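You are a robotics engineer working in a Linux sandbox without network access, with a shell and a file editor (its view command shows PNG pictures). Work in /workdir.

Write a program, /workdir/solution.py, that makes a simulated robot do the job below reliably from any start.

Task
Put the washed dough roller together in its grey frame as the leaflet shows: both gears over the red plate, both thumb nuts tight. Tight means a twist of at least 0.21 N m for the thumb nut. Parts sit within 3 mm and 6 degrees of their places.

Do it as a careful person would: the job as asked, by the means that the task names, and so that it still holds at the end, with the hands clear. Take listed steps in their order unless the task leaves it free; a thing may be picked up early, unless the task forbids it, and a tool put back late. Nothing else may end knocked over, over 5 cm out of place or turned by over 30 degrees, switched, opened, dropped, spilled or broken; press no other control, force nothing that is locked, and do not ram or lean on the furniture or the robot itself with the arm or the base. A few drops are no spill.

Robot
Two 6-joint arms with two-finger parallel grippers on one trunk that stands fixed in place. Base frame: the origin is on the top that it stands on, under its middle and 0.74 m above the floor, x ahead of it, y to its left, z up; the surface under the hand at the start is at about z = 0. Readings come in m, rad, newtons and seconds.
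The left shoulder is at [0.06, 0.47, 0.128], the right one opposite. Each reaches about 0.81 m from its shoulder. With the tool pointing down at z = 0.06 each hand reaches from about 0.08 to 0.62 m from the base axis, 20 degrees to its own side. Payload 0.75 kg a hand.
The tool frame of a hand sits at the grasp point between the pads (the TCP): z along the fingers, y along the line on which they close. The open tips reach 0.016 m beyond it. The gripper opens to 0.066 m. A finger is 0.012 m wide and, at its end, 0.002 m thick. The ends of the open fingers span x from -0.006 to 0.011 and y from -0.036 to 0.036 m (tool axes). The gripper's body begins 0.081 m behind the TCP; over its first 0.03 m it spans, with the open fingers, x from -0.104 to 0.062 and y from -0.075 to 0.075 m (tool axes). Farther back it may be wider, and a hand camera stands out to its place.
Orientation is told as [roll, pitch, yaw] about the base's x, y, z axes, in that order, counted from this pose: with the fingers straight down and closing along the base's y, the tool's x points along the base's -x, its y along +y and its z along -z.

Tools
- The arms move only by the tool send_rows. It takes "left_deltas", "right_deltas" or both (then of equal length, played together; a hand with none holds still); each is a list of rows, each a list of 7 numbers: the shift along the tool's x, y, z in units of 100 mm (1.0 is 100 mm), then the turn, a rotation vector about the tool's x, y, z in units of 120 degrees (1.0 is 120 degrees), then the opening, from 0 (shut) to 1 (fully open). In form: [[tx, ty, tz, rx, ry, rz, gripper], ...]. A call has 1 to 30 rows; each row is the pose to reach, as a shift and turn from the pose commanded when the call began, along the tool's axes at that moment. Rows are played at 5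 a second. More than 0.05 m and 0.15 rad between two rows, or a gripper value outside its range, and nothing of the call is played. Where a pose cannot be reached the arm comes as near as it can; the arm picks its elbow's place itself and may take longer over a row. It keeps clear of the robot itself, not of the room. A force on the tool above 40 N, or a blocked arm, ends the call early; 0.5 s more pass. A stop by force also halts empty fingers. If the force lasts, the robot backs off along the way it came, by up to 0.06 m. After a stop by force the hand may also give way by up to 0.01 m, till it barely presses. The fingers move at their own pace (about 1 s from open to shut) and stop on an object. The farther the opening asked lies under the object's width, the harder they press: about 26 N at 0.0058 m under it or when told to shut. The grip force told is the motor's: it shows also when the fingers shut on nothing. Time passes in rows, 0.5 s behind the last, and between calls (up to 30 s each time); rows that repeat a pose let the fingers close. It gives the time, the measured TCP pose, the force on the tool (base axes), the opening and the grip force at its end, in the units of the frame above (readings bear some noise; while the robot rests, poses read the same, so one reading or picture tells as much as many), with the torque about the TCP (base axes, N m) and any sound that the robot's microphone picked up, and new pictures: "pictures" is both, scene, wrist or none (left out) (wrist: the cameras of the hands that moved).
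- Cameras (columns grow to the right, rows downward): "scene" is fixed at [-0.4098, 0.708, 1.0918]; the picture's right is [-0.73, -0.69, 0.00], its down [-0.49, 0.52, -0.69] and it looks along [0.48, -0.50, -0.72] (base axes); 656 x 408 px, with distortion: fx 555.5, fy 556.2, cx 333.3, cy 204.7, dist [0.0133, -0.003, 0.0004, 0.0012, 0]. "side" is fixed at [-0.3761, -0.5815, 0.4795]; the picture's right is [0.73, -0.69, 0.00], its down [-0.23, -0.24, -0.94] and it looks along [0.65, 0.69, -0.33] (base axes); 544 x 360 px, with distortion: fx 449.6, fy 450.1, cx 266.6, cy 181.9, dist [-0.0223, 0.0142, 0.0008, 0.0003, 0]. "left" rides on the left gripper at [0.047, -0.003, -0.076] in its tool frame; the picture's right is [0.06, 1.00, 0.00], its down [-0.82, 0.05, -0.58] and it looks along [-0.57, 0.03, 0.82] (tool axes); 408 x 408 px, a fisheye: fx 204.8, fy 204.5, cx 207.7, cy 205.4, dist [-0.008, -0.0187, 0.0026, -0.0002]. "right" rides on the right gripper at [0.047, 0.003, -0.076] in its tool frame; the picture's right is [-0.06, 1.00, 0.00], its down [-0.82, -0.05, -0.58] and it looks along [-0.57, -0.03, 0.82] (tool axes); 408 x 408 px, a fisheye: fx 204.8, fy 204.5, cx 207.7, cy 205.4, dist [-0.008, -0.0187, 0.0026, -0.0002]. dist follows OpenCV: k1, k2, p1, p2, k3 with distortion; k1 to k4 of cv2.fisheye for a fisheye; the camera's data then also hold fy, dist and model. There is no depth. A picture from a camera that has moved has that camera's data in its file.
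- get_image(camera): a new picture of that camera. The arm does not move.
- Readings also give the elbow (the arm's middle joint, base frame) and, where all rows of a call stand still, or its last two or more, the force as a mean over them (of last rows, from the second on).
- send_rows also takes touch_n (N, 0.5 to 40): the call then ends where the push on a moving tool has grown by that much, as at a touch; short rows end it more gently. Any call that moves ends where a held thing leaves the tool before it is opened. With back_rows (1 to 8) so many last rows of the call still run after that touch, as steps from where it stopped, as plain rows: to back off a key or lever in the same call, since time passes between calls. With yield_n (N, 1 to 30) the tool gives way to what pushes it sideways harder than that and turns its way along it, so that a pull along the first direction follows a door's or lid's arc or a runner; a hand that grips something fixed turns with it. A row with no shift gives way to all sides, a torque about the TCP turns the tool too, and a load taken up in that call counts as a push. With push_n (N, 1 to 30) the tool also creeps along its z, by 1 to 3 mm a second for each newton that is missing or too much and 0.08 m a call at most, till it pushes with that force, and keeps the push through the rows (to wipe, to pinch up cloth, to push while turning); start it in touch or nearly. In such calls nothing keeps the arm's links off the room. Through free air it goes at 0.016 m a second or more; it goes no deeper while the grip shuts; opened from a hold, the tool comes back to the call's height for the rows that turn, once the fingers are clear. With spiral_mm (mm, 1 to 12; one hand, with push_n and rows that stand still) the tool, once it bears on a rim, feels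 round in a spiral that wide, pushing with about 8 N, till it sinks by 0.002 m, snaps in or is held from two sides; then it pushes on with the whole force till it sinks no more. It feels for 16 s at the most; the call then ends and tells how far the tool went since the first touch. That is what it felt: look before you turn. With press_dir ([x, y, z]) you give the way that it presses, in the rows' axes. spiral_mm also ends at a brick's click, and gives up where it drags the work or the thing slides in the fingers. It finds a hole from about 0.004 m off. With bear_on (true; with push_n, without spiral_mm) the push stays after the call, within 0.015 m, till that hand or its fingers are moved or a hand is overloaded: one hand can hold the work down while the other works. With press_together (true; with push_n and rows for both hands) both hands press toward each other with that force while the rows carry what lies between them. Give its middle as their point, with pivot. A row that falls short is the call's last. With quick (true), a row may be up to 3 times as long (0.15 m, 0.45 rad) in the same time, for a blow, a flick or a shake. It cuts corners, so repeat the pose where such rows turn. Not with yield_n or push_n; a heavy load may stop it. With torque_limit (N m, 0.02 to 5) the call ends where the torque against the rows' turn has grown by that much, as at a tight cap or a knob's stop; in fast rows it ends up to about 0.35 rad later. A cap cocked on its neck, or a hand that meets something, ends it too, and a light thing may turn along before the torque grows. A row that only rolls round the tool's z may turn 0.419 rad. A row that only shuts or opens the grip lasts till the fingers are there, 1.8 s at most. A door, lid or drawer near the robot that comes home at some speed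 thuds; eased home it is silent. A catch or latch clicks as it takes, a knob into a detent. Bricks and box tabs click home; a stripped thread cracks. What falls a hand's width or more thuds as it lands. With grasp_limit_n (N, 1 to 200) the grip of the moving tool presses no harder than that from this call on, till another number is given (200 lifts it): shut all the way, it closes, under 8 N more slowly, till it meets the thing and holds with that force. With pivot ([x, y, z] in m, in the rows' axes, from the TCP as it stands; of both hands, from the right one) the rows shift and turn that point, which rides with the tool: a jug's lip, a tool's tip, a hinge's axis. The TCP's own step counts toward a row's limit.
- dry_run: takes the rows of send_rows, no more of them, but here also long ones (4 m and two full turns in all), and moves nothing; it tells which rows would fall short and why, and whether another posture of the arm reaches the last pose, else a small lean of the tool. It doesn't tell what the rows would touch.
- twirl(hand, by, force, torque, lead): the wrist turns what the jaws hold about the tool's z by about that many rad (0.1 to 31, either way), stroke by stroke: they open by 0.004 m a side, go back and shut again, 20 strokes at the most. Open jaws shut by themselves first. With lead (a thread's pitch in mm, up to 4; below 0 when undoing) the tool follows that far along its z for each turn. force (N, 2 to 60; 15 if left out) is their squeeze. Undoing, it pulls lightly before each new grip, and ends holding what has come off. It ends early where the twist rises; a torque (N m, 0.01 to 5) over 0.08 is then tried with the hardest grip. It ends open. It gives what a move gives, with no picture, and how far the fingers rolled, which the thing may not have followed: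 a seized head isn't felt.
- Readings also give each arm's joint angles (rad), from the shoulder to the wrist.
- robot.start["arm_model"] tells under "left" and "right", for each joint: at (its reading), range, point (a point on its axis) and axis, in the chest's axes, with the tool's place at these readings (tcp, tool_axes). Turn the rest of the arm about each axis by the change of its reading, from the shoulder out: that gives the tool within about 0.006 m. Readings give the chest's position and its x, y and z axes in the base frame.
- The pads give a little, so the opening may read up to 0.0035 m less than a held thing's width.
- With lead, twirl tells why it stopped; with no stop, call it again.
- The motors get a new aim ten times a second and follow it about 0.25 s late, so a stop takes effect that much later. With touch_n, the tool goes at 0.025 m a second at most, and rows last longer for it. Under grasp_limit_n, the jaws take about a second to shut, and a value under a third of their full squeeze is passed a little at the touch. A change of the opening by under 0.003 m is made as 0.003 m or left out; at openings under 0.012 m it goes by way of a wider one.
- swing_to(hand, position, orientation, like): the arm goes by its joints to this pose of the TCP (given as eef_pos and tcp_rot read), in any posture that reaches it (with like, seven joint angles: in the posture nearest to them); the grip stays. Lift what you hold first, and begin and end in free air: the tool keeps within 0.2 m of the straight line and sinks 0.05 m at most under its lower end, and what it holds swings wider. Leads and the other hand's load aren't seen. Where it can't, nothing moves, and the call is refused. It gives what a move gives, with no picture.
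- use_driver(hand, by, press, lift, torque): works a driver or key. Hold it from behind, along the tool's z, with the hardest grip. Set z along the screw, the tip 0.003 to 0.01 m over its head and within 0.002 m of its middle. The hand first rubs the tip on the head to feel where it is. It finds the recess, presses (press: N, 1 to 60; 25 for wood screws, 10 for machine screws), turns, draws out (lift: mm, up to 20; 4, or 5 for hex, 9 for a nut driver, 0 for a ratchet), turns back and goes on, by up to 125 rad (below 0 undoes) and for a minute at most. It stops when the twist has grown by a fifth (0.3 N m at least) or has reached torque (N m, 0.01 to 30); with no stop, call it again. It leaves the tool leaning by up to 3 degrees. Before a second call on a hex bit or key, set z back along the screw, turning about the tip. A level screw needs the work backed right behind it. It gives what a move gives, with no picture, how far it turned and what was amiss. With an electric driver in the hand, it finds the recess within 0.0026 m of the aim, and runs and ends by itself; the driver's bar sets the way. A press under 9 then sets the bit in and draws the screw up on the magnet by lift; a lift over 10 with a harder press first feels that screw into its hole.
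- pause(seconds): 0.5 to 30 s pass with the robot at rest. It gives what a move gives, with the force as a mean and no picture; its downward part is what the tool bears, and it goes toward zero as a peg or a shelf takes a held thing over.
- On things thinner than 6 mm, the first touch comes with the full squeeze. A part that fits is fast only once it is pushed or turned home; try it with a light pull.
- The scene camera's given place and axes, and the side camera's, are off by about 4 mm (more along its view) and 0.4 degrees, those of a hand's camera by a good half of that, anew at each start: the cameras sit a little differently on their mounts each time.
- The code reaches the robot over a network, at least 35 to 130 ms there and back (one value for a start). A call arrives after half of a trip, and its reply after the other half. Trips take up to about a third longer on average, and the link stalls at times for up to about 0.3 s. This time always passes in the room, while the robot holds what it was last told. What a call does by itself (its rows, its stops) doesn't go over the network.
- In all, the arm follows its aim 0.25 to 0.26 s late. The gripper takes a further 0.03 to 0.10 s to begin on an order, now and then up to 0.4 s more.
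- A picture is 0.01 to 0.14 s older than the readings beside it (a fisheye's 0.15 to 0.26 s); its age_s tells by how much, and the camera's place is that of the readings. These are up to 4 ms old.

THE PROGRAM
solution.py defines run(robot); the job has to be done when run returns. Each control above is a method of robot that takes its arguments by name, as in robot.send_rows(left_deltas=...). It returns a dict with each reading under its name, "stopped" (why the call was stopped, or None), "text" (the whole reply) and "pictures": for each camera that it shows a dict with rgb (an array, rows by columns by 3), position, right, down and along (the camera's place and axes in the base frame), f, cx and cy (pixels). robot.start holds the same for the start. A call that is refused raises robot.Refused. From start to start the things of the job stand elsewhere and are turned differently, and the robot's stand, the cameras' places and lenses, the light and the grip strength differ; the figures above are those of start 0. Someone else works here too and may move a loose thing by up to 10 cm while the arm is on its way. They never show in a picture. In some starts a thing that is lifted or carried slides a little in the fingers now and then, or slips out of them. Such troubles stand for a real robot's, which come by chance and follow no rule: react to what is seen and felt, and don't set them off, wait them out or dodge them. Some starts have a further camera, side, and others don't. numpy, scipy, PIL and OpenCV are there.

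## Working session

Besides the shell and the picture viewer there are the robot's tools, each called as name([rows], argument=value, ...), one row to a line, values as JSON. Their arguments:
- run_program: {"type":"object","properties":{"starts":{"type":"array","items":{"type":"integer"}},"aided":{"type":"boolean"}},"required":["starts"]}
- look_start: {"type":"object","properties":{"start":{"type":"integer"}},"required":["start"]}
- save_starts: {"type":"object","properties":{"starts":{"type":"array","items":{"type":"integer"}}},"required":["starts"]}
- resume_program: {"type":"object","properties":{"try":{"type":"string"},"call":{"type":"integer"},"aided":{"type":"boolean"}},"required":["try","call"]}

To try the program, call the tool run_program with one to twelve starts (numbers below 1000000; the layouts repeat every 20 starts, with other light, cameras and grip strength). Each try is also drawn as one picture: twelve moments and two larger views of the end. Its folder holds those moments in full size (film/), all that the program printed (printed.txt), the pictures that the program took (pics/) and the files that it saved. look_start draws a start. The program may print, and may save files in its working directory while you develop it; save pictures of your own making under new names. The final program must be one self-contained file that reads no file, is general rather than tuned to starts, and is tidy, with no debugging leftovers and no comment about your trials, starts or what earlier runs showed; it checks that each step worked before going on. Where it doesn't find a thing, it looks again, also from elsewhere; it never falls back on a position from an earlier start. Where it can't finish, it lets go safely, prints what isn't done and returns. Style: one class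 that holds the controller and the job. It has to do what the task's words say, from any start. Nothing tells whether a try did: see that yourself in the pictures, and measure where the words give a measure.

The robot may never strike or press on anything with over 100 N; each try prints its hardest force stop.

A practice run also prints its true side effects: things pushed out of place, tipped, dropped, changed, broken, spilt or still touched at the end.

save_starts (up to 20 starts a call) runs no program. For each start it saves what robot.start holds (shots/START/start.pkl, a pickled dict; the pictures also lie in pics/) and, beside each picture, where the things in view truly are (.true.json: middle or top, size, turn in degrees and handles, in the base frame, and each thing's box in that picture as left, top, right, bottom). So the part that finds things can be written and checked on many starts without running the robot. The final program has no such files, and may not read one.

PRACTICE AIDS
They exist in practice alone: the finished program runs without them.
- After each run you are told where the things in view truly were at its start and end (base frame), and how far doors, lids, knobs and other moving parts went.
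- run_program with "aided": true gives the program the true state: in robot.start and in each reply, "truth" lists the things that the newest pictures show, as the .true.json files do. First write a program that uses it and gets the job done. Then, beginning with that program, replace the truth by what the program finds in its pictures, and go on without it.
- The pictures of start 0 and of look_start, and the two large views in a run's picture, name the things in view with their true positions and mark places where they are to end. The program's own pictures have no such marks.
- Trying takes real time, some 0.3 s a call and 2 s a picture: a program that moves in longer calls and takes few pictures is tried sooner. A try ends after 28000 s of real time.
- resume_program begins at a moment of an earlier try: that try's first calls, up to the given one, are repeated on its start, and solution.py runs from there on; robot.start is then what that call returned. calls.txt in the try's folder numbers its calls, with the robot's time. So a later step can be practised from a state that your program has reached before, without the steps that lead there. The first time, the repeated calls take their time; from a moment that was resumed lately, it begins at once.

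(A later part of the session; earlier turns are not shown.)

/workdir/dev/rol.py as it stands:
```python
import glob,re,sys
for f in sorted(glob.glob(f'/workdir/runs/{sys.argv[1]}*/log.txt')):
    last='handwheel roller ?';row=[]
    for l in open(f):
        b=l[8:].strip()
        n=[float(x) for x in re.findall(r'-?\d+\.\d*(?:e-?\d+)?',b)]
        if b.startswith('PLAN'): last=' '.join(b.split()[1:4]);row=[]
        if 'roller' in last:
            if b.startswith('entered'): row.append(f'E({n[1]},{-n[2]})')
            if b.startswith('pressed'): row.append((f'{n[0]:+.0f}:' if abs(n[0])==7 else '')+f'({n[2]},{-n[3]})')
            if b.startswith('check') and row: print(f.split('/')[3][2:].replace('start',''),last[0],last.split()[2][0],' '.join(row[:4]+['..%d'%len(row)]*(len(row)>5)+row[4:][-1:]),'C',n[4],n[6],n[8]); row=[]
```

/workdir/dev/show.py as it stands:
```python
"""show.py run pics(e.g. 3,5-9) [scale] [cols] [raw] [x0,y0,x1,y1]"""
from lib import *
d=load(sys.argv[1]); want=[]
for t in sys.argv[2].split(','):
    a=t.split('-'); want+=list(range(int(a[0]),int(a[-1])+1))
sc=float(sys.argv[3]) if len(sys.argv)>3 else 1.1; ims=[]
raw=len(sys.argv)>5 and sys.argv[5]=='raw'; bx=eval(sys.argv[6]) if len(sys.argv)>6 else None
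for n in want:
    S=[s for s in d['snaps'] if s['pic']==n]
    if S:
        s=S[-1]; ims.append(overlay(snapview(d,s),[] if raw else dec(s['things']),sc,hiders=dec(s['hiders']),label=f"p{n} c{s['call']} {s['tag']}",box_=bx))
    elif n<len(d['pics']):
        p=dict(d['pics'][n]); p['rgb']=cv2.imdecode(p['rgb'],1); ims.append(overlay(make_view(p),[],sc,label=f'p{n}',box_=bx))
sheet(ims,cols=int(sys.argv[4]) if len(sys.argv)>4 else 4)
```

run_program(starts=[100,101,102,103,104,105,106,107,108,109,110,111], aided=false)

```text
start 100: the program ran to its end; ended at 1183 s after 723 calls; force stops 0; side effects: none; picture: runs/017_start100/film.png
truly, at the start (base frame, m): lower bearing block middle [0.151, 0.135, 0.009], turned 105.0 degrees; lower bearing block middle [0.443, -0.132, 0.009], turned 74.0 degrees; middle bearing block middle [0.109, -0.023, 0.021], turned -29.0 degrees; middle bearing block middle [0.127, -0.113, 0.021], turned 94.0 degrees; upper bearing block middle [0.138, 0.071, 0.019], turned 54.0 degrees; upper bearing block middle [0.512, -0.27, 0.019], turned 116.0 degrees; handwheel roller middle [0.142, 0.269, 0.036], turned -76.0 degrees; plain roller middle [0.227, 0.299, 0.036], turned -76.0 degrees; dough chute middle [0.396, 0.149, 0.017], turned -129.0 degrees; dough chute middle [0.35, -0.195, 0.017], turned -93.0 degrees; bridge bar middle [0.412, -0.015, 0.006], turned -87.0 degrees; thumb nut middle [0.599, 0.288, 0.008], turned 32.0 degrees; thumb nut middle [0.188, -0.162, 0.008], turned 17.0 degrees; roller rest middle [0.181, 0.294, 0.02], turned -76.0 degrees; dough roller leaflet middle [0.577, 0.006, 0.133], turned -90.0 degrees
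truly, at the end (base frame, m): lower bearing block middle [0.27, -0.045, 0.039], turned -90.0 degrees; middle bearing block middle [0.27, 0.085, 0.069], turned -90.0 degrees; middle bearing block middle [0.27, -0.045, 0.069], turned -90.0 degrees; upper bearing block middle [0.27, 0.085, 0.108], turned -90.0 degrees; upper bearing block middle [0.27, -0.045, 0.108], turned 90.0 degrees; handwheel roller middle [0.271, 0.005, 0.048], turned -90.0 degrees; plain roller middle [0.27, 0.015, 0.089], turned -90.0 degrees; dough chute middle [0.217, 0.02, 0.063], turned 90.0 degrees; dough chute middle [0.323, 0.02, 0.063], turned 90.0 degrees; bridge bar middle [0.271, 0.021, 0.134], turned -90.0 degrees; thumb nut middle [0.243, 0.085, 0.148], turned -45.0 degrees; thumb nut middle [0.297, -0.045, 0.148], turned -161.0 degrees; roller rest middle [0.18, 0.294, 0.02], turned -76.0 degrees
calls 723 pics 80 cpu 85

start 101: the program ran to its end; ended at 230 s after 95 calls; force stops 0; side effects: none; picture: runs/017_start101/film.png
truly, at the start (base frame, m): lower bearing block middle [0.429, -0.408, 0.009], turned 68.0 degrees; lower bearing block middle [0.437, -0.259, 0.009], turned -22.0 degrees; middle bearing block middle [0.213, 0.01, 0.021], turned -27.0 degrees; middle bearing block middle [0.158, -0.122, 0.021], turned 82.0 degrees; upper bearing block middle [0.203, -0.24, 0.019], turned -141.0 degrees; upper bearing block middle [0.373, -0.267, 0.019], turned 29.0 degrees; handwheel roller middle [0.32, 0.164, 0.036], turned -91.0 degrees; plain roller middle [0.41, 0.17, 0.036], turned -92.0 degrees; dough chute middle [0.52, 0.22, 0.017], turned 25.0 degrees; dough chute middle [0.336, -0.372, 0.017], turned 3.0 degrees; bridge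 bar middle [0.453, -0.03, 0.006], turned -86.0 degrees; thumb nut middle [0.654, 0.224, 0.008], turned -63.0 degrees; thumb nut middle [0.24, -0.344, 0.008], turned 150.0 degrees; roller rest middle [0.365, 0.177, 0.02], turned -91.0 degrees
truly, at the end (base frame, m): lower bearing block middle [0.32, -0.145, 0.039], turned -90.0 degrees; lower bearing block middle [0.509, -0.248, 0.011], turned 14.0 degrees; middle bearing block middle [0.213, 0.01, 0.021], turned -27.0 degrees; middle bearing block middle [0.158, -0.122, 0.021], turned 82.0 degrees; upper bearing block middle [0.203, -0.24, 0.019], turned -141.0 degrees; upper bearing block middle [0.373, -0.267, 0.019], turned 29.0 degrees; handwheel roller middle [0.32, 0.164, 0.036], turned -91.0 degrees; plain roller middle [0.41, 0.17, 0.036], turned -92.0 degrees; dough chute middle [0.52, 0.22, 0.017], turned 25.0 degrees; dough chute middle [0.336, -0.372, 0.017], turned 3.0 degrees; bridge bar middle [0.453, -0.03, 0.006], turned -86.0 degrees; thumb nut middle [0.654, 0.224, 0.008], turned -63.0 degrees; thumb nut middle [0.24, -0.344, 0.008], turned 150.0 degrees; roller rest middle [0.365, 0.177, 0.02], turned -91.0 degrees
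Not done: no lower bearing block was found that a hand can take. Still to set in: lower bearing block, handwheel roller, middle bearing block, plain roller, upper bearing block, dough chute, bridge bar, thumb nut.
calls 95 pics 34 cpu 61

start 102: the program ran to its end; ended at 1095 s after 691 calls; force stops 0; side effects: none; picture: runs/017_start102/film.png
truly, at the start (base frame, m): lower bearing block middle [0.352, -0.111, 0.009], turned 27.0 degrees; lower bearing block middle [0.245, -0.1, 0.009], turned -8.0 degrees; middle bearing block middle [0.088, -0.039, 0.021], turned -107.0 degrees; middle bearing block middle [0.411, -0.106, 0.021], turned -154.0 degrees; upper bearing block middle [0.266, -0.247, 0.019], turned -35.0 degrees; upper bearing block middle [0.358, -0.189, 0.019], turned -81.0 degrees; handwheel roller middle [0.214, 0.35, 0.036], turned -93.0 degrees; plain roller middle [0.305, 0.354, 0.036], turned -93.0 degrees; dough chute middle [0.439, 0.259, 0.017], turned 62.0 degrees; dough chute middle [0.485, -0.132, 0.017], turned -96.0 degrees; bridge bar middle [0.468, 0.103, 0.006], turned 87.0 degrees; thumb nut middle [0.585, 0.378, 0.008], turned 162.0 degrees; thumb nut middle [0.431, -0.032, 0.008], turned 71.0 degrees; roller rest middle [0.259, 0.362, 0.02], turned -93.0 degrees; dough roller leaflet middle [0.631, 0.064, 0.133], turned -90.0 degrees
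truly, at the end (base frame, m): lower bearing block middle [0.32, 0.005, 0.039], turned 90.0 degrees; lower bearing block middle [0.32, 0.135, 0.039], turned -90.0 degrees; middle bearing block middle [0.32, 0.135, 0.069], turned -90.0 degrees; middle bearing block middle [0.32, 0.005, 0.069], turned 90.0 degrees; upper bearing block middle [0.32, 0.005, 0.108], turned 90.0 degrees; upper bearing block middle [0.32, 0.135, 0.108], turned 90.0 degrees; handwheel roller middle [0.32, 0.055, 0.048], turned -90.0 degrees; plain roller middle [0.32, 0.064, 0.089], turned -90.0 degrees; dough chute middle [0.373, 0.07, 0.063], turned -90.0 degrees; dough chute middle [0.267, 0.07, 0.063], turned -90.0 degrees; bridge bar middle [0.321, 0.069, 0.134], turned -90.0 degrees; thumb nut middle [0.293, 0.135, 0.148], turned 158.0 degrees; thumb nut middle [0.347, 0.005, 0.148], turned 128.0 degrees; roller rest middle [0.259, 0.362, 0.02], turned -93.0 degrees
calls 691 pics 80 cpu 74

start 103: the program ran to its end; ended at 1170 s after 720 calls; force stops 0; side effects: none; picture: runs/017_start103/film.png
truly, at the start (base frame, m): lower bearing block middle [0.313, -0.215, 0.009], turned 159.0 degrees; lower bearing block middle [0.277, -0.104, 0.009], turned 33.0 degrees; middle bearing block middle [0.166, -0.255, 0.021], turned 127.0 degrees; middle bearing block middle [0.465, -0.201, 0.021], turned -140.0 degrees; upper bearing block middle [0.031, -0.115, 0.019], turned 81.0 degrees; upper bearing block middle [0.44, -0.324, 0.019], turned -35.0 degrees; handwheel roller middle [0.245, 0.337, 0.036], turned -86.0 degrees; plain roller middle [0.334, 0.352, 0.036], turned -86.0 degrees; dough chute middle [0.54, 0.402, 0.017], turned 51.0 degrees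; dough chute middle [0.366, -0.122, 0.017], turned -94.0 degrees; bridge bar middle [0.356, 0.033, 0.006], turned -95.0 degrees; thumb nut middle [0.057, 0.344, 0.008], turned -13.0 degrees; thumb nut middle [0.247, -0.235, 0.008], turned 80.0 degrees; dough roller leaflet middle [0.523, 0.071, 0.133], turned -88.0 degrees; roller rest middle [0.288, 0.355, 0.02], turned -86.0 degrees
truly, at the end (base frame, m): lower bearing block middle [0.22, 0.005, 0.039], turned 90.0 degrees; lower bearing block middle [0.22, 0.135, 0.039], turned -90.0 degrees; middle bearing block middle [0.22, 0.005, 0.069], turned -90.0 degrees; middle bearing block middle [0.22, 0.135, 0.069], turned -90.0 degrees; upper bearing block middle [0.22, 0.135, 0.108], turned -90.0 degrees; upper bearing block middle [0.22, 0.005, 0.108], turned -90.0 degrees; handwheel roller middle [0.22, 0.055, 0.048], turned -90.0 degrees; plain roller middle [0.22, 0.064, 0.089], turned -90.0 degrees; dough chute middle [0.273, 0.07, 0.063], turned -90.0 degrees; dough chute middle [0.167, 0.07, 0.063], turned -90.0 degrees; bridge bar middle [0.22, 0.069, 0.134], turned -90.0 degrees; thumb nut middle [0.193, 0.135, 0.148], turned -144.0 degrees; thumb nut middle [0.247, 0.005, 0.148], turned -70.0 degrees; roller rest middle [0.288, 0.355, 0.02], turned -86.0 degrees
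calls 720 pics 86 cpu 103

start 104: the program ran to its end; ended at 1082 s after 668 calls; force stops 0; side effects: none; picture: runs/017_start104/film.png
truly, at the start (base frame, m): lower bearing block middle [0.488, -0.216, 0.009], turned -167.0 degrees; lower bearing block middle [0.428, -0.063, 0.009], turned 136.0 degrees; middle bearing block middle [0.298, -0.106, 0.021], turned 111.0 degrees; middle bearing block middle [0.171, -0.063, 0.021], turned 45.0 degrees; upper bearing block middle [0.095, -0.135, 0.019], turned -59.0 degrees; upper bearing block middle [0.446, -0.156, 0.019], turned -102.0 degrees; handwheel roller middle [0.283, 0.366, 0.036], turned -90.0 degrees; plain roller middle [0.373, 0.375, 0.036], turned -90.0 degrees; dough chute middle [0.55, 0.451, 0.017], turned 69.0 degrees; dough chute middle [0.465, -0.323, 0.017], turned -117.0 degrees; bridge bar middle [0.452, 0.062, 0.006], turned -92.0 degrees; thumb nut middle [0.149, 0.242, 0.008], turned -83.0 degrees; thumb nut middle [0.564, -0.159, 0.008], turned -35.0 degrees; dough roller leaflet middle [0.631, 0.105, 0.133], turned -91.0 degrees; roller rest middle [0.327, 0.381, 0.02], turned -90.0 degrees
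truly, at the end (base frame, m): lower bearing block middle [0.32, 0.005, 0.039], turned 90.0 degrees; lower bearing block middle [0.32, 0.135, 0.039], turned -90.0 degrees; middle bearing block middle [0.32, 0.005, 0.069], turned 90.0 degrees; middle bearing block middle [0.32, 0.135, 0.069], turned 90.0 degrees; upper bearing block middle [0.32, 0.135, 0.108], turned 89.0 degrees; upper bearing block middle [0.32, 0.005, 0.108], turned -90.0 degrees; handwheel roller middle [0.32, 0.055, 0.048], turned -90.0 degrees; plain roller middle [0.32, 0.064, 0.089], turned -90.0 degrees; dough chute middle [0.373, 0.07, 0.063], turned -90.0 degrees; dough chute middle [0.268, 0.07, 0.063], turned 90.0 degrees; bridge bar middle [0.321, 0.07, 0.134], turned -90.0 degrees; thumb nut middle [0.293, 0.135, 0.148], turned -72.0 degrees; thumb nut middle [0.347, 0.005, 0.148], turned 9.0 degrees; roller rest middle [0.33, 0.38, 0.02], turned -90.0 degrees
calls 668 pics 83 cpu 77

start 105: the program ran to its end; ended at 180 s after 84 calls; force stops 0; side effects: none; picture: runs/017_start105/film.png
truly, at the start (base frame, m): lower bearing block middle [0.23, -0.327, 0.009], turned 158.0 degrees; lower bearing block middle [0.464, -0.49, 0.009], turned -113.0 degrees; middle bearing block middle [0.463, -0.402, 0.021], turned -66.0 degrees; middle bearing block middle [0.194, -0.188, 0.021], turned -125.0 degrees; upper bearing block middle [0.552, -0.362, 0.019], turned -59.0 degrees; upper bearing block middle [0.373, -0.405, 0.019], turned 140.0 degrees; handwheel roller middle [0.163, 0.159, 0.036], turned -89.0 degrees; plain roller middle [0.253, 0.168, 0.036], turned -89.0 degrees; dough chute middle [0.516, 0.232, 0.017], turned -38.0 degrees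; dough chute middle [0.369, -0.302, 0.017], turned 163.0 degrees; bridge bar middle [0.461, -0.034, 0.006], turned -89.0 degrees; thumb nut middle [0.461, 0.139, 0.008], turned 4.0 degrees; thumb nut middle [0.133, -0.287, 0.008], turned -146.0 degrees; roller rest middle [0.207, 0.174, 0.02], turned -89.0 degrees
truly, at the end (base frame, m): lower bearing block middle [0.32, -0.015, 0.039], turned 91.0 degrees; lower bearing block middle [0.32, -0.145, 0.039], turned 90.0 degrees; middle bearing block middle [0.463, -0.402, 0.021], turned -66.0 degrees; middle bearing block middle [0.194, -0.188, 0.021], turned -125.0 degrees; upper bearing block middle [0.552, -0.362, 0.019], turned -59.0 degrees; upper bearing block middle [0.373, -0.405, 0.019], turned 140.0 degrees; handwheel roller middle [0.163, 0.159, 0.036], turned -89.0 degrees; plain roller middle [0.253, 0.168, 0.036], turned -89.0 degrees; dough chute middle [0.516, 0.232, 0.017], turned -38.0 degrees; dough chute middle [0.369, -0.302, 0.017], turned 163.0 degrees; bridge bar middle [0.461, -0.034, 0.006], turned -89.0 degrees; thumb nut middle [0.461, 0.139, 0.008], turned 4.0 degrees; thumb nut middle [0.133, -0.287, 0.008], turned -146.0 degrees; roller rest middle [0.207, 0.174, 0.02], turned -89.0 degrees; dough roller leaflet middle [0.623, -0.076, 0.133], turned -90.0 degrees
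solution.py:1400: RuntimeWarning: invalid value encountered in arccos
  log('PLAN', kind.name, plan.pick.arm.name, 'from', parts[p].pose[:3, 3] / MM, 'to', seats[s][:2, 3] / MM, 'via', None if plan.spot is None else (plan.spot[:2, 3] / MM, plan.spot[2, :3]), 'cost %.1f=%.1f+%.1f+%.1f' % (plan.cost, plan.pick.cost, plan.place.cost, plan.pick.grasp.cost), 'tilt', round(np.degrees(np.arccos(-(parts[p].pose @ plan.pick.alike @ plan.pick.grasp.tool)[2, 2]))), 'drop', plan.place.drop / MM)  #D
                                                                                                                                                                                                                                                                  ~~~~~^^^^^^^^^^^^^^^^^^^^^^^^^^^^^^^^^^^^^^^^^^^^^^^^^^^^^^^^^^^^^^^^^^^^^^^^^^^^^^^^^^^^^^^^
ValueError: cannot convert float NaN to integer

calls 84 pics 26 cpu 31

start 106: the program ran to its end; ended at 310 s after 137 calls; force stops 0; side effects: none; picture: runs/017_start106/film.png
truly, at the start (base frame, m): lower bearing block middle [0.545, -0.217, 0.009], turned -103.0 degrees; lower bearing block middle [0.429, -0.181, 0.009], turned -144.0 degrees; middle bearing block middle [0.29, -0.11, 0.021], turned 128.0 degrees; middle bearing block middle [0.16, 0.083, 0.021], turned -41.0 degrees; upper bearing block middle [0.214, -0.084, 0.019], turned 46.0 degrees; upper bearing block middle [0.55, -0.298, 0.019], turned 37.0 degrees; handwheel roller middle [0.269, 0.346, 0.036], turned -68.0 degrees; plain roller middle [0.349, 0.388, 0.036], turned -68.0 degrees; dough chute middle [0.522, 0.35, 0.017], turned 115.0 degrees; dough chute middle [0.277, -0.217, 0.017], turned 71.0 degrees; bridge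 bar middle [0.458, 0.164, 0.006], turned -102.0 degrees; thumb nut middle [0.504, 0.489, 0.008], turned 16.0 degrees; thumb nut middle [0.368, -0.214, 0.008], turned -148.0 degrees; roller rest middle [0.305, 0.376, 0.02], turned -68.0 degrees; dough roller leaflet middle [0.634, 0.07, 0.133], turned -90.0 degrees
truly, at the end (base frame, m): lower bearing block middle [0.545, -0.217, 0.009], turned -103.0 degrees; lower bearing block middle [0.32, 0.005, 0.039], turned -91.0 degrees; middle bearing block middle [0.29, -0.11, 0.021], turned 128.0 degrees; middle bearing block middle [0.16, 0.083, 0.021], turned -41.0 degrees; upper bearing block middle [0.214, -0.084, 0.019], turned 46.0 degrees; upper bearing block middle [0.55, -0.298, 0.019], turned 37.0 degrees; handwheel roller middle [0.269, 0.346, 0.036], turned -68.0 degrees; plain roller middle [0.349, 0.388, 0.036], turned -68.0 degrees; dough chute middle [0.522, 0.35, 0.017], turned 115.0 degrees; dough chute middle [0.277, -0.217, 0.017], turned 71.0 degrees; bridge bar middle [0.458, 0.164, 0.006], turned -102.0 degrees; thumb nut middle [0.504, 0.489, 0.008], turned 16.0 degrees; thumb nut middle [0.368, -0.214, 0.008], turned -148.0 degrees; roller rest middle [0.305, 0.376, 0.02], turned -68.0 degrees
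Not done: no lower bearing block was found that a hand can take. Still to set in: lower bearing block, handwheel roller, middle bearing block, plain roller, upper bearing block, dough chute, bridge bar, thumb nut.
calls 137 pics 58 cpu 52

start 107: the program ran to its end; ended at 1123 s after 687 calls; force stops 0; side effects: none; picture: runs/017_start107/film.png
truly, at the start (base frame, m): lower bearing block middle [0.199, 0.103, 0.009], turned 121.0 degrees; lower bearing block middle [0.173, -0.054, 0.009], turned 27.0 degrees; middle bearing block middle [0.415, -0.209, 0.021], turned -71.0 degrees; middle bearing block middle [0.431, -0.352, 0.021], turned 172.0 degrees; upper bearing block middle [0.358, 0.147, 0.019], turned 25.0 degrees; upper bearing block middle [0.635, -0.249, 0.019], turned 36.0 degrees; handwheel roller middle [0.329, 0.341, 0.036], turned -126.0 degrees; plain roller middle [0.407, 0.295, 0.036], turned -126.0 degrees; dough chute middle [0.448, 0.14, 0.017], turned 180.0 degrees; dough chute middle [0.318, -0.298, 0.017], turned -77.0 degrees; bridge bar middle [0.456, 0.018, 0.006], turned -87.0 degrees; thumb nut middle [0.58, 0.316, 0.008], turned 82.0 degrees; thumb nut middle [0.2, -0.141, 0.008], turned 66.0 degrees; roller rest middle [0.374, 0.327, 0.02], turned -126.0 degrees; dough roller leaflet middle [0.62, 0.026, 0.133], turned -90.0 degrees
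truly, at the end (base frame, m): lower bearing block middle [0.32, 0.085, 0.039], turned -90.0 degrees; lower bearing block middle [0.32, -0.045, 0.039], turned -90.0 degrees; middle bearing block middle [0.32, -0.045, 0.069], turned 90.0 degrees; middle bearing block middle [0.32, 0.085, 0.069], turned 90.0 degrees; upper bearing block middle [0.32, 0.085, 0.108], turned 90.0 degrees; upper bearing block middle [0.32, -0.045, 0.108], turned -90.0 degrees; handwheel roller middle [0.321, 0.005, 0.048], turned -90.0 degrees; plain roller middle [0.319, 0.014, 0.089], turned -90.0 degrees; dough chute middle [0.373, 0.02, 0.063], turned 90.0 degrees; dough chute middle [0.267, 0.02, 0.063], turned 90.0 degrees; bridge bar middle [0.321, 0.021, 0.134], turned -90.0 degrees; thumb nut middle [0.293, 0.085, 0.148], turned 16.0 degrees; thumb nut middle [0.347, -0.045, 0.148], turned -125.0 degrees; roller rest middle [0.373, 0.327, 0.02], turned -126.0 degrees
calls 687 pics 81 cpu 87

start 108: the program ran to its end; ended at 1061 s after 652 calls; force stops 0; side effects: none; picture: runs/017_start108/film.png
truly, at the start (base frame, m): lower bearing block middle [0.139, 0.046, 0.009], turned -167.0 degrees; lower bearing block middle [0.468, -0.159, 0.009], turned 42.0 degrees; middle bearing block middle [0.229, -0.169, 0.021], turned 134.0 degrees; middle bearing block middle [0.346, -0.26, 0.021], turned -160.0 degrees; upper bearing block middle [0.394, -0.096, 0.019], turned 97.0 degrees; upper bearing block middle [0.191, 0.017, 0.019], turned -179.0 degrees; handwheel roller middle [0.305, 0.352, 0.036], turned -72.0 degrees; plain roller middle [0.388, 0.388, 0.036], turned -72.0 degrees; dough chute middle [0.194, 0.219, 0.017], turned 94.0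 degrees; dough chute middle [0.447, -0.301, 0.017], turned -177.0 degrees; bridge bar middle [0.466, 0.063, 0.006], turned -92.0 degrees; thumb nut middle [0.456, 0.243, 0.008], turned 27.0 degrees; thumb nut middle [0.348, -0.202, 0.008], turned 90.0 degrees; dough roller leaflet middle [0.628, 0.054, 0.133], turned -88.0 degrees; roller rest middle [0.343, 0.38, 0.02], turned -72.0 degrees
truly, at the end (base frame, m): lower bearing block middle [0.32, 0.135, 0.039], turned 90.0 degrees; lower bearing block middle [0.32, 0.005, 0.039], turned -90.0 degrees; middle bearing block middle [0.32, 0.005, 0.069], turned -90.0 degrees; middle bearing block middle [0.32, 0.135, 0.069], turned 90.0 degrees; upper bearing block middle [0.32, 0.005, 0.108], turned -90.0 degrees; upper bearing block middle [0.32, 0.135, 0.108], turned 90.0 degrees; handwheel roller middle [0.32, 0.055, 0.048], turned -90.0 degrees; plain roller middle [0.319, 0.064, 0.089], turned -90.0 degrees; dough chute middle [0.373, 0.07, 0.063], turned 90.0 degrees; dough chute middle [0.267, 0.07, 0.063], turned 90.0 degrees; bridge bar middle [0.32, 0.069, 0.134], turned -90.0 degrees; thumb nut middle [0.293, 0.135, 0.148], turned 21.0 degrees; thumb nut middle [0.347, 0.005, 0.148], turned -139.0 degrees; roller rest middle [0.343, 0.379, 0.02], turned -72.0 degrees
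calls 652 pics 79 cpu 76

start 109: the program ran to its end; ended at 1094 s after 686 calls; force stops 0; side effects: none; picture: runs/017_start109/film.png
truly, at the start (base frame, m): lower bearing block middle [0.119, -0.212, 0.009], turned 95.0 degrees; lower bearing block middle [0.299, -0.304, 0.009], turned 21.0 degrees; middle bearing block middle [0.223, -0.173, 0.021], turned 72.0 degrees; middle bearing block middle [0.146, -0.143, 0.021], turned -176.0 degrees; upper bearing block middle [0.36, -0.308, 0.019], turned 4.0 degrees; upper bearing block middle [0.228, -0.255, 0.019], turned -116.0 degrees; handwheel roller middle [0.202, 0.317, 0.036], turned -94.0 degrees; plain roller middle [0.292, 0.319, 0.036], turned -94.0 degrees; dough chute middle [0.392, 0.162, 0.017], turned -104.0 degrees; dough chute middle [0.374, -0.159, 0.017], turned -71.0 degrees; bridge bar middle [0.432, -0.012, 0.006], turned -90.0 degrees; thumb nut middle [0.037, 0.097, 0.008], turned 14.0 degrees; thumb nut middle [0.435, -0.342, 0.008], turned -102.0 degrees; roller rest middle [0.247, 0.328, 0.02], turned -94.0 degrees; dough roller leaflet middle [0.584, 0.02, 0.133], turned -90.0 degrees
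truly, at the end (base frame, m): lower bearing block middle [0.27, 0.085, 0.039], turned 90.0 degrees; lower bearing block middle [0.27, -0.045, 0.039], turned 90.0 degrees; middle bearing block middle [0.27, -0.045, 0.069], turned -90.0 degrees; middle bearing block middle [0.27, 0.085, 0.069], turned 90.0 degrees; upper bearing block middle [0.27, -0.045, 0.108], turned -90.0 degrees; upper bearing block middle [0.27, 0.085, 0.108], turned -90.0 degrees; handwheel roller middle [0.27, 0.006, 0.048], turned -90.0 degrees; plain roller middle [0.27, 0.014, 0.089], turned -90.0 degrees; dough chute middle [0.323, 0.02, 0.063], turned 90.0 degrees; dough chute middle [0.217, 0.02, 0.063], turned 90.0 degrees; bridge bar middle [0.27, 0.019, 0.134], turned -90.0 degrees; thumb nut middle [0.243, 0.085, 0.148], turned -28.0 degrees; thumb nut middle [0.297, -0.045, 0.148], turned 48.0 degrees; roller rest middle [0.248, 0.328, 0.02], turned -94.0 degrees
calls 686 pics 84 cpu 84

start 110: the program ran to its end; ended at 712 s after 385 calls; force stops 3, the hardest at 40 N; side effects: none; picture: runs/017_start110/film.png
truly, at the start (base frame, m): lower bearing block middle [0.337, -0.301, 0.009], turned -164.0 degrees; lower bearing block middle [0.4, -0.471, 0.009], turned -160.0 degrees; middle bearing block middle [0.233, -0.293, 0.021], turned -39.0 degrees; middle bearing block middle [0.068, -0.192, 0.021], turned -66.0 degrees; upper bearing block middle [0.133, -0.164, 0.019], turned -7.0 degrees; upper bearing block middle [0.112, -0.036, 0.019], turned 26.0 degrees; handwheel roller middle [0.149, 0.138, 0.036], turned -89.0 degrees; plain roller middle [0.239, 0.148, 0.036], turned -89.0 degrees; dough chute middle [0.355, 0.185, 0.017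], turned -64.0 degrees; dough chute middle [0.491, -0.442, 0.017], turned -65.0 degrees; bridge bar middle [0.419, -0.087, 0.006], turned -90.0 degrees; thumb nut middle [0.451, 0.276, 0.008], turned -143.0 degrees; thumb nut middle [0.063, -0.124, 0.008], turned -13.0 degrees
truly, at the end (base frame, m): lower bearing block middle [0.27, -0.015, 0.039], turned -90.0 degrees; lower bearing block middle [0.27, -0.145, 0.039], turned 90.0 degrees; middle bearing block middle [0.27, -0.015, 0.069], turned -90.0 degrees; middle bearing block middle [0.27, -0.145, 0.069], turned -90.0 degrees; upper bearing block middle [0.27, -0.015, 0.108], turned 90.0 degrees; upper bearing block middle [0.27, -0.145, 0.108], turned -90.0 degrees; handwheel roller middle [0.27, -0.094, 0.048], turned -90.0 degrees; plain roller middle [0.27, -0.086, 0.089], turned -90.0 degrees; dough chute middle [0.217, -0.08, 0.063], turned -90.0 degrees; dough chute middle [0.323, -0.08, 0.063], turned -90.0 degrees; bridge bar middle [0.271, -0.08, 0.134], turned 90.0 degrees; thumb nut middle [0.451, 0.276, 0.008], turned -143.0 degrees; thumb nut middle [0.063, -0.124, 0.008], turned -13.0 degrees; roller rest middle [0.193, 0.153, 0.02], turned -89.0 degrees; dough roller leaflet middle [0.582, -0.087, 0.133], turned -90.0 degrees
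solution.py:1400: RuntimeWarning: invalid value encountered in arccos
  log('PLAN', kind.name, plan.pick.arm.name, 'from', parts[p].pose[:3, 3] / MM, 'to', seats[s][:2, 3] / MM, 'via', None if plan.spot is None else (plan.spot[:2, 3] / MM, plan.spot[2, :3]), 'cost %.1f=%.1f+%.1f+%.1f' % (plan.cost, plan.pick.cost, plan.place.cost, plan.pick.grasp.cost), 'tilt', round(np.degrees(np.arccos(-(parts[p].pose @ plan.pick.alike @ plan.pick.grasp.tool)[2, 2]))), 'drop', plan.place.drop / MM)  #D
                                                                                                                                                                                                                                                                  ~~~~~^^^^^^^^^^^^^^^^^^^^^^^^^^^^^^^^^^^^^^^^^^^^^^^^^^^^^^^^^^^^^^^^^^^^^^^^^^^^^^^^^^^^^^^^
ValueError: cannot convert float NaN to integer

calls 385 pics 78 cpu 82

start 111: the program ran to its end; ended at 1057 s after 652 calls; force stops 0; side effects: none; picture: runs/017_start111/film.png
truly, at the start (base frame, m): lower bearing block middle [0.335, -0.162, 0.009], turned 160.0 degrees; lower bearing block middle [0.207, -0.053, 0.009], turned -154.0 degrees; middle bearing block middle [0.308, -0.241, 0.021], turned -100.0 degrees; middle bearing block middle [0.138, 0.047, 0.021], turned -8.0 degrees; upper bearing block middle [0.25, -0.146, 0.019], turned -101.0 degrees; upper bearing block middle [0.454, -0.094, 0.019], turned 97.0 degrees; handwheel roller middle [0.213, 0.342, 0.036], turned -112.0 degrees; plain roller middle [0.3, 0.316, 0.036], turned -112.0 degrees; dough chute middle [0.408, 0.29, 0.017], turned 93.0 degrees; dough chute middle [0.559, -0.284, 0.017], turned 58.0 degrees; bridge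 bar middle [0.447, 0.064, 0.006], turned -101.0 degrees; thumb nut middle [0.496, 0.47, 0.008], turned -91.0 degrees; thumb nut middle [0.368, -0.229, 0.008], turned -90.0 degrees; roller rest middle [0.26, 0.339, 0.02], turned -112.0 degrees; dough roller leaflet middle [0.624, 0.115, 0.133], turned -92.0 degrees
truly, at the end (base frame, m): lower bearing block middle [0.32, 0.005, 0.039], turned 90.0 degrees; lower bearing block middle [0.32, 0.135, 0.039], turned 90.0 degrees; middle bearing block middle [0.32, 0.005, 0.069], turned -90.0 degrees; middle bearing block middle [0.32, 0.135, 0.069], turned 90.0 degrees; upper bearing block middle [0.32, 0.005, 0.108], turned -90.0 degrees; upper bearing block middle [0.32, 0.135, 0.108], turned 90.0 degrees; handwheel roller middle [0.321, 0.055, 0.048], turned -90.0 degrees; plain roller middle [0.32, 0.064, 0.089], turned -90.0 degrees; dough chute middle [0.374, 0.07, 0.063], turned 90.0 degrees; dough chute middle [0.267, 0.07, 0.063], turned 90.0 degrees; bridge bar middle [0.321, 0.069, 0.134], turned -90.0 degrees; thumb nut middle [0.293, 0.135, 0.148], turned -96.0 degrees; thumb nut middle [0.347, 0.005, 0.148], turned 27.0 degrees; roller rest middle [0.26, 0.338, 0.02], turned -112.0 degrees
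calls 652 pics 81 cpu 78
```

```bash
cd /workdir && sed -i "s/round(np.degrees(np.arccos(-(parts\[p\].pose @ plan.pick.alike @ plan.pick.grasp.tool)\[2, 2\])))/round(np.degrees(np.arccos(min(1, -(parts[p].pose @ plan.pick.alike @ plan.pick.grasp.tool)[2, 2]))))/" src/g_plan.py && python dev/sum.py 017 9 | cut -c1-190; python dev/rol.py 017
```

```text
017_start100
 43 p19   unlist lower bearing block [ 449.6 -135.7] 0.36 0.0 0.11 <lower bearing>
 66 p23   check lower bearing block 0.67 0.28 0.38 0.68 [ 0.6 -0.5 -0. 0.9 0.1 -0.4] <lower bearing>
144 p37   check handwheel roller 0.65 0.04 0.55 0.9 [-1.2 0.5 2.9 -0.3 0.8 0.2] <handwheel roller>
187 p46   held 0.78 0.93 0.86 [ 1. 0. 0.2 -0.6 4.6 -0.3] w 21.8 <middle bearing>
536 p75   screwed 0.48 base 0.07 h -3.2 strained 0.3 <thumb nut>
017_start101
 75 p25 STOP send_rows stopped in row 5 (right hand): the held thing left the tool; the commanded pose is now the measured one at [ 435.5 -236.1 115.6 <lower bearing>
 75 p25 SLIP lower bearing block [ 434.2 -242.9 93.7] <lower bearing>
 78 p26 NO PLAN lower bearing block 0 [] [42] <lower bearing>
 86 p30 NO PLAN lower bearing block 1 [3] [42] <lower bearing>
 94 p34 NO PLAN lower bearing block 1 [3] [42] <lower bearing>
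 94 p34 GIVE UP no lower bearing block was found that a hand can take <lower bearing>
017_start102
143 p37   held 0.77 0.92 0.82 [-3.9 0.2 12.5 -0.1 -3.9 0. ] w 21.6 <middle bearing>
145 p37 STOP send_rows stopped in row 4 (right hand): the held thing left the tool; the commanded pose is now the measured one at [332.8 -44.3 219.8]  <middle bearing>
145 p37 SLIP middle bearing block [340.5 -30.3 168.1] <middle bearing>
249 p54   held 0.8 0.97 0.91 [ 0.2 0. 3.7 0.1 4.4 -0. ] w 21.8 <upper bearing>
537 p76   unlist thumb nut [426.8 -33.2] 0.36 0.0 0.11 <thumb nut>
017_start103
 42 p19   unlist lower bearing block [ 276.5 -102.2] 0.22 0.0 0.07 <lower bearing>
 44 p20   unlist lower bearing block [ 228. -120.3] 0.38 0.0 0.1 <lower bearing>
146 p39   close look 0.69 [ -3.5 -10.4 0. 0. -0. -2.7] z 0.7 <middle bearing>
212 p52   close look 0.64 [-5.7 7.4 0. -0. 0. -1.8] z 0.5 <upper bearing>
532 p78   screwed 0.33 base 0.06 h -2.7 strained 0.3 <thumb nut>
017_start104
130 p35   unlist middle bearing block [168.7 -63.2] 0.34 0.0 0.1 <middle bearing>
153 p39 NO PLAN middle bearing block 0 [] [21] <middle bearing>
222 p52   seated [ 0.1 0.1 -6.3 -0. 0.2 0. ] <upper bearing>
227 p53   check upper bearing block 0.79 0.8 0.79 0.78 [ 0.2 0.7 5.4 0.6 1.1 0.7] <upper bearing>
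229 p54   check upper bearing block 0.76 0.84 0.76 0.62 [-0.6 0.7 5.2 0.4 1.7 -0.2] <upper bearing>
231 p55   check upper bearing block 0.78 0.86 0.73 0.56 [-0.4 0.1 5.2 -0.5 1.4 -0. ] <upper bearing>
231 p55 ! rework plain roller <upper bearing>
017_start105
 50 p20   held 0.78 0.83 0.85 [-0.5 0.2 3.5 -0.7 7.1 -0.5] w 22.3 <lower bearing>
 84 p26 Traceback (most recent call last): <lower bearing>
017_start106
 62 p22 NO PLAN lower bearing block 0 [] [22] <lower bearing>
 99 p40 NO PLAN lower bearing block 0 [] [22] <lower bearing>
136 p58 NO PLAN lower bearing block 0 [] [22] <lower bearing>
136 p58 GIVE UP no lower bearing block was found that a hand can take <lower bearing>
017_start107
 43 p19   unlist lower bearing block [177.5 -51.5] 0.28 0.09 0.09 <lower bearing>
 46 p20   unlist lower bearing block [172. -2.2] 0.36 0.48 0.24 <lower bearing>
217 p48   seated [-0.4 0.9 -4.2 0.3 0.1 -0. ] <plain roller>
282 p59   entered [ -0.7 -1.8 -38.8 -1.3 0.6 0. ] entry 39.0 <upper bearing>
017_start108

017_start109
 92 p28 NO PLAN handwheel roller 0 [] [8] <lower bearing>
 97 p30   unlist upper bearing block [ 206.9 237.2] 0.49 0.26 0.21 <lower bearing>
017_start110
 43 p19   close look 0.5 [ 1.7 7.9 0. 0. -0. 0.6] z 0.3 <lower bearing>
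104 p31 STOP send_rows stopped in row 9 (left hand): the force on the tool passed its limit at 40 N (the readings are from after the stop); the comman <handwheel roller>
120 p34   close look 0.7 [ 7.1 1. -0. 0. -0. 1.8] z -0.2 <middle bearing>
150 p39   close look 0.69 [ 2.3 7.3 0. 0. -0. 2.2] z -1.3 <middle bearing>
162 p41 STOP send_rows stopped in row 6 (right hand): the held thing left the tool; the commanded pose is now the measured one at [ 168.6 -158.4 174.6 <middle bearing>
162 p41 SLIP middle bearing block [ 171.8 -156.4 133.1] <middle bearing>
165 p42 NO PLAN middle bearing block 1 [6] [9] <middle bearing>
188 p47   unlist middle bearing block [ 140. -100.] 0.51 0.54 0.34 <middle bearing>
233 p55 STOP send_rows stopped in row 10 (left hand): the force on the tool passed its limit at 40 N (the readings are from after the stop); the comma <plain roller>
017_start111
 42 p19   unlist lower bearing block [208. -50.8] 0.35 0.25 0.17 <lower bearing>
 42 p19   unlist upper bearing block [ 254.3 34.2] 0.36 0.24 0.19 <lower bearing>
7_100 h l E(-0.9,-0.8) -7:(-1.2,0.0) +7:(1.4,-0.3) -7:(-1.1,0.1) (0.1,-2.1) C -0.7 1.9 0.8
7_100 p l E(0.9,3.6) -7:(-2.1,2.0) +7:(0.6,0.2) -7:(-2.2,1.4) (-1.1,-2.4) C -0.9 -0.1 0.9
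7_102 h l E(-0.7,-0.9) -7:(-1.3,-0.8) +7:(1.2,-0.5) -7:(-1.0,-1.2) (0.0,-0.7) C -0.6 -0.2 -0.1
7_102 p l E(-0.1,-0.7) -7:(-1.2,1.0) +7:(1.1,-0.8) -7:(-1.2,0.3) ..7 (-0.1,-1.8) C 0.1 -0.2 0.9
7_103 h l E(-0.1,-0.6) -7:(-0.9,-0.7) +7:(1.6,-0.5) -7:(-0.9,-0.6) (0.5,-1.2) C -0.7 1.9 0.7
7_103 p l E(0.6,-0.9) -7:(-1.3,0.4) +7:(1.2,-0.8) -7:(-1.0,-0.1) (0.2,-2.2) C 0.2 -0.1 0.8
7_104 h l E(1.0,0.0) -7:(-1.3,0.1) +7:(1.2,-0.0) -7:(-1.0,0.6) (0.1,-2.2) C -0.7 -0.3 -0.1
7_104 p l E(-0.1,-0.9) -7:(-1.5,0.2) +7:(1.3,-0.3) -7:(-1.4,0.9) ..6 (0.4,-2.9) C 0.8 0.0 1.0
7_107 h l E(0.8,0.1) -7:(-1.2,-0.2) +7:(1.1,0.5) -7:(-1.4,-0.3) (1.0,-1.0) C -0.5 -0.2 -0.1
7_107 p l E(1.5,2.9) -7:(-0.6,3.1) +7:(2.2,2.9) -7:(-0.5,2.9) (0.9,-0.2) C -0.1 -0.3 0.7
7_108 h l E(0.3,0.2) -7:(-1.0,0.2) +7:(1.3,0.3) -7:(-1.2,0.1) (0.2,-0.7) C -0.7 2.1 0.8
7_108 p l E(0.4,-0.5) -7:(-1.4,-0.2) +7:(1.4,-0.3) -7:(-1.4,0.0) (0.2,-2.0) C 0.3 -0.1 0.8
7_109 h l E(1.5,2.8) -7:(-1.1,-0.4) +7:(1.3,-0.7) -7:(-1.2,-1.2) ..6 (-0.1,-1.1) C 0.8 -0.8 -0.2
7_109 p l E(0.1,0.1) -7:(-1.2,-0.1) +7:(1.5,-0.1) -7:(-1.1,0.0) (-0.0,-1.3) C -0.5 -0.2 0.8
7_110 h l E(-0.4,0.6) -7:(-1.0,1.1) +7:(1.6,1.0) -7:(-0.7,0.3) ..6 (0.3,1.0) C -1.0 1.8 0.4
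7_110 p l E(-0.2,-0.1) -7:(-1.3,1.0) +7:(1.0,0.2) -7:(-1.2,3.4) ..10 (0.5,-0.9) C -0.8 1.7 1.0
7_111 h l E(1.5,4.0) -7:(-1.5,1.1) +7:(0.8,0.0) -7:(-1.7,0.1) (-0.0,-1.6) C -1.0 1.9 1.1
7_111 p l E(0.5,3.9) -7:(-2.0,2.9) +7:(0.3,0.3) -7:(-2.1,1.4) ..7 (-0.9,-2.5) C -0.1 -0.2 0.8
```

```bash
cd /workdir/dev && grep -E "loose|leaflet|errors|p18 frame" ../runs/017_start106/log.txt | cut -c1-150; python show.py 017_start106 3-9 1.1 4
```

```text
  9 p3  leaflet [ 540.8 67.1 1.2 -0.3 -0.3 -1572.1] [(0.7, 0.47), (0.78, 0.17), (0.72, 0.66)]
 40 p18 frame [ 315.7 68.4 0. -0. -0. -1575.5] rms [ 0.4 0.6 0.5 0.6 0.3 0.4 0.3 0.4 0.4 0.3 0.6 0.7 0.5 0.4 0.4]
 40 p18 errors right [ -2. -1.7 4.1 -21. 29.6 -31.9 -2.5 2.8 -0.2 0.2 -0.1 0. -1.3 2.5 1. ]
 40 p18 errors left [ -1.2 -3.1 1.2 -12.3 10.2 -15.6 0.3 0.7 -2.9 0.1 -0.1 0.2 -1.7 1.4 0.6]
 40 p18   loose bridge bar [ 454.1 161.8 6. ] 0.73 0.34 
 40 p18   loose dough chute [ 270.2 -218.7 17. ] 0.75 0.31 
 40 p18   loose dough chute [ 519.5 347.8 17. ] 0.7 0.32 
 40 p18   loose handwheel roller [ 265.7 345.3 36. ] 0.77 0.26 
 40 p18   loose lower bearing block [ 423.6 -182.5 9. ] 0.7 0.33 
 40 p18   loose middle bearing block [ 284.2 -111.7 20.5] 0.71 0.32 
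 40 p18   loose middle bearing block [ 156.2 82. 20.5] 0.72 0.31 
 40 p18   loose plain roller [ 346.1 386.7 36. ] 0.78 0.24 
 40 p18   loose thumb nut [ 361.2 -216. 8. ] 0.63 0.29 
 40 p18   loose thumb nut [ 529.1 -218.3 8. ] 0.51 0.43 
 40 p18   loose thumb nut [ 501.6 487.7 8. ] 0.79 0.35 
 40 p18   loose upper bearing block [207.4 -83.4 19. ] 0.73 0.32 
 40 p18   loose upper bearing block [ 544.2 -300.5 19. ] 0.78 0.33 
```

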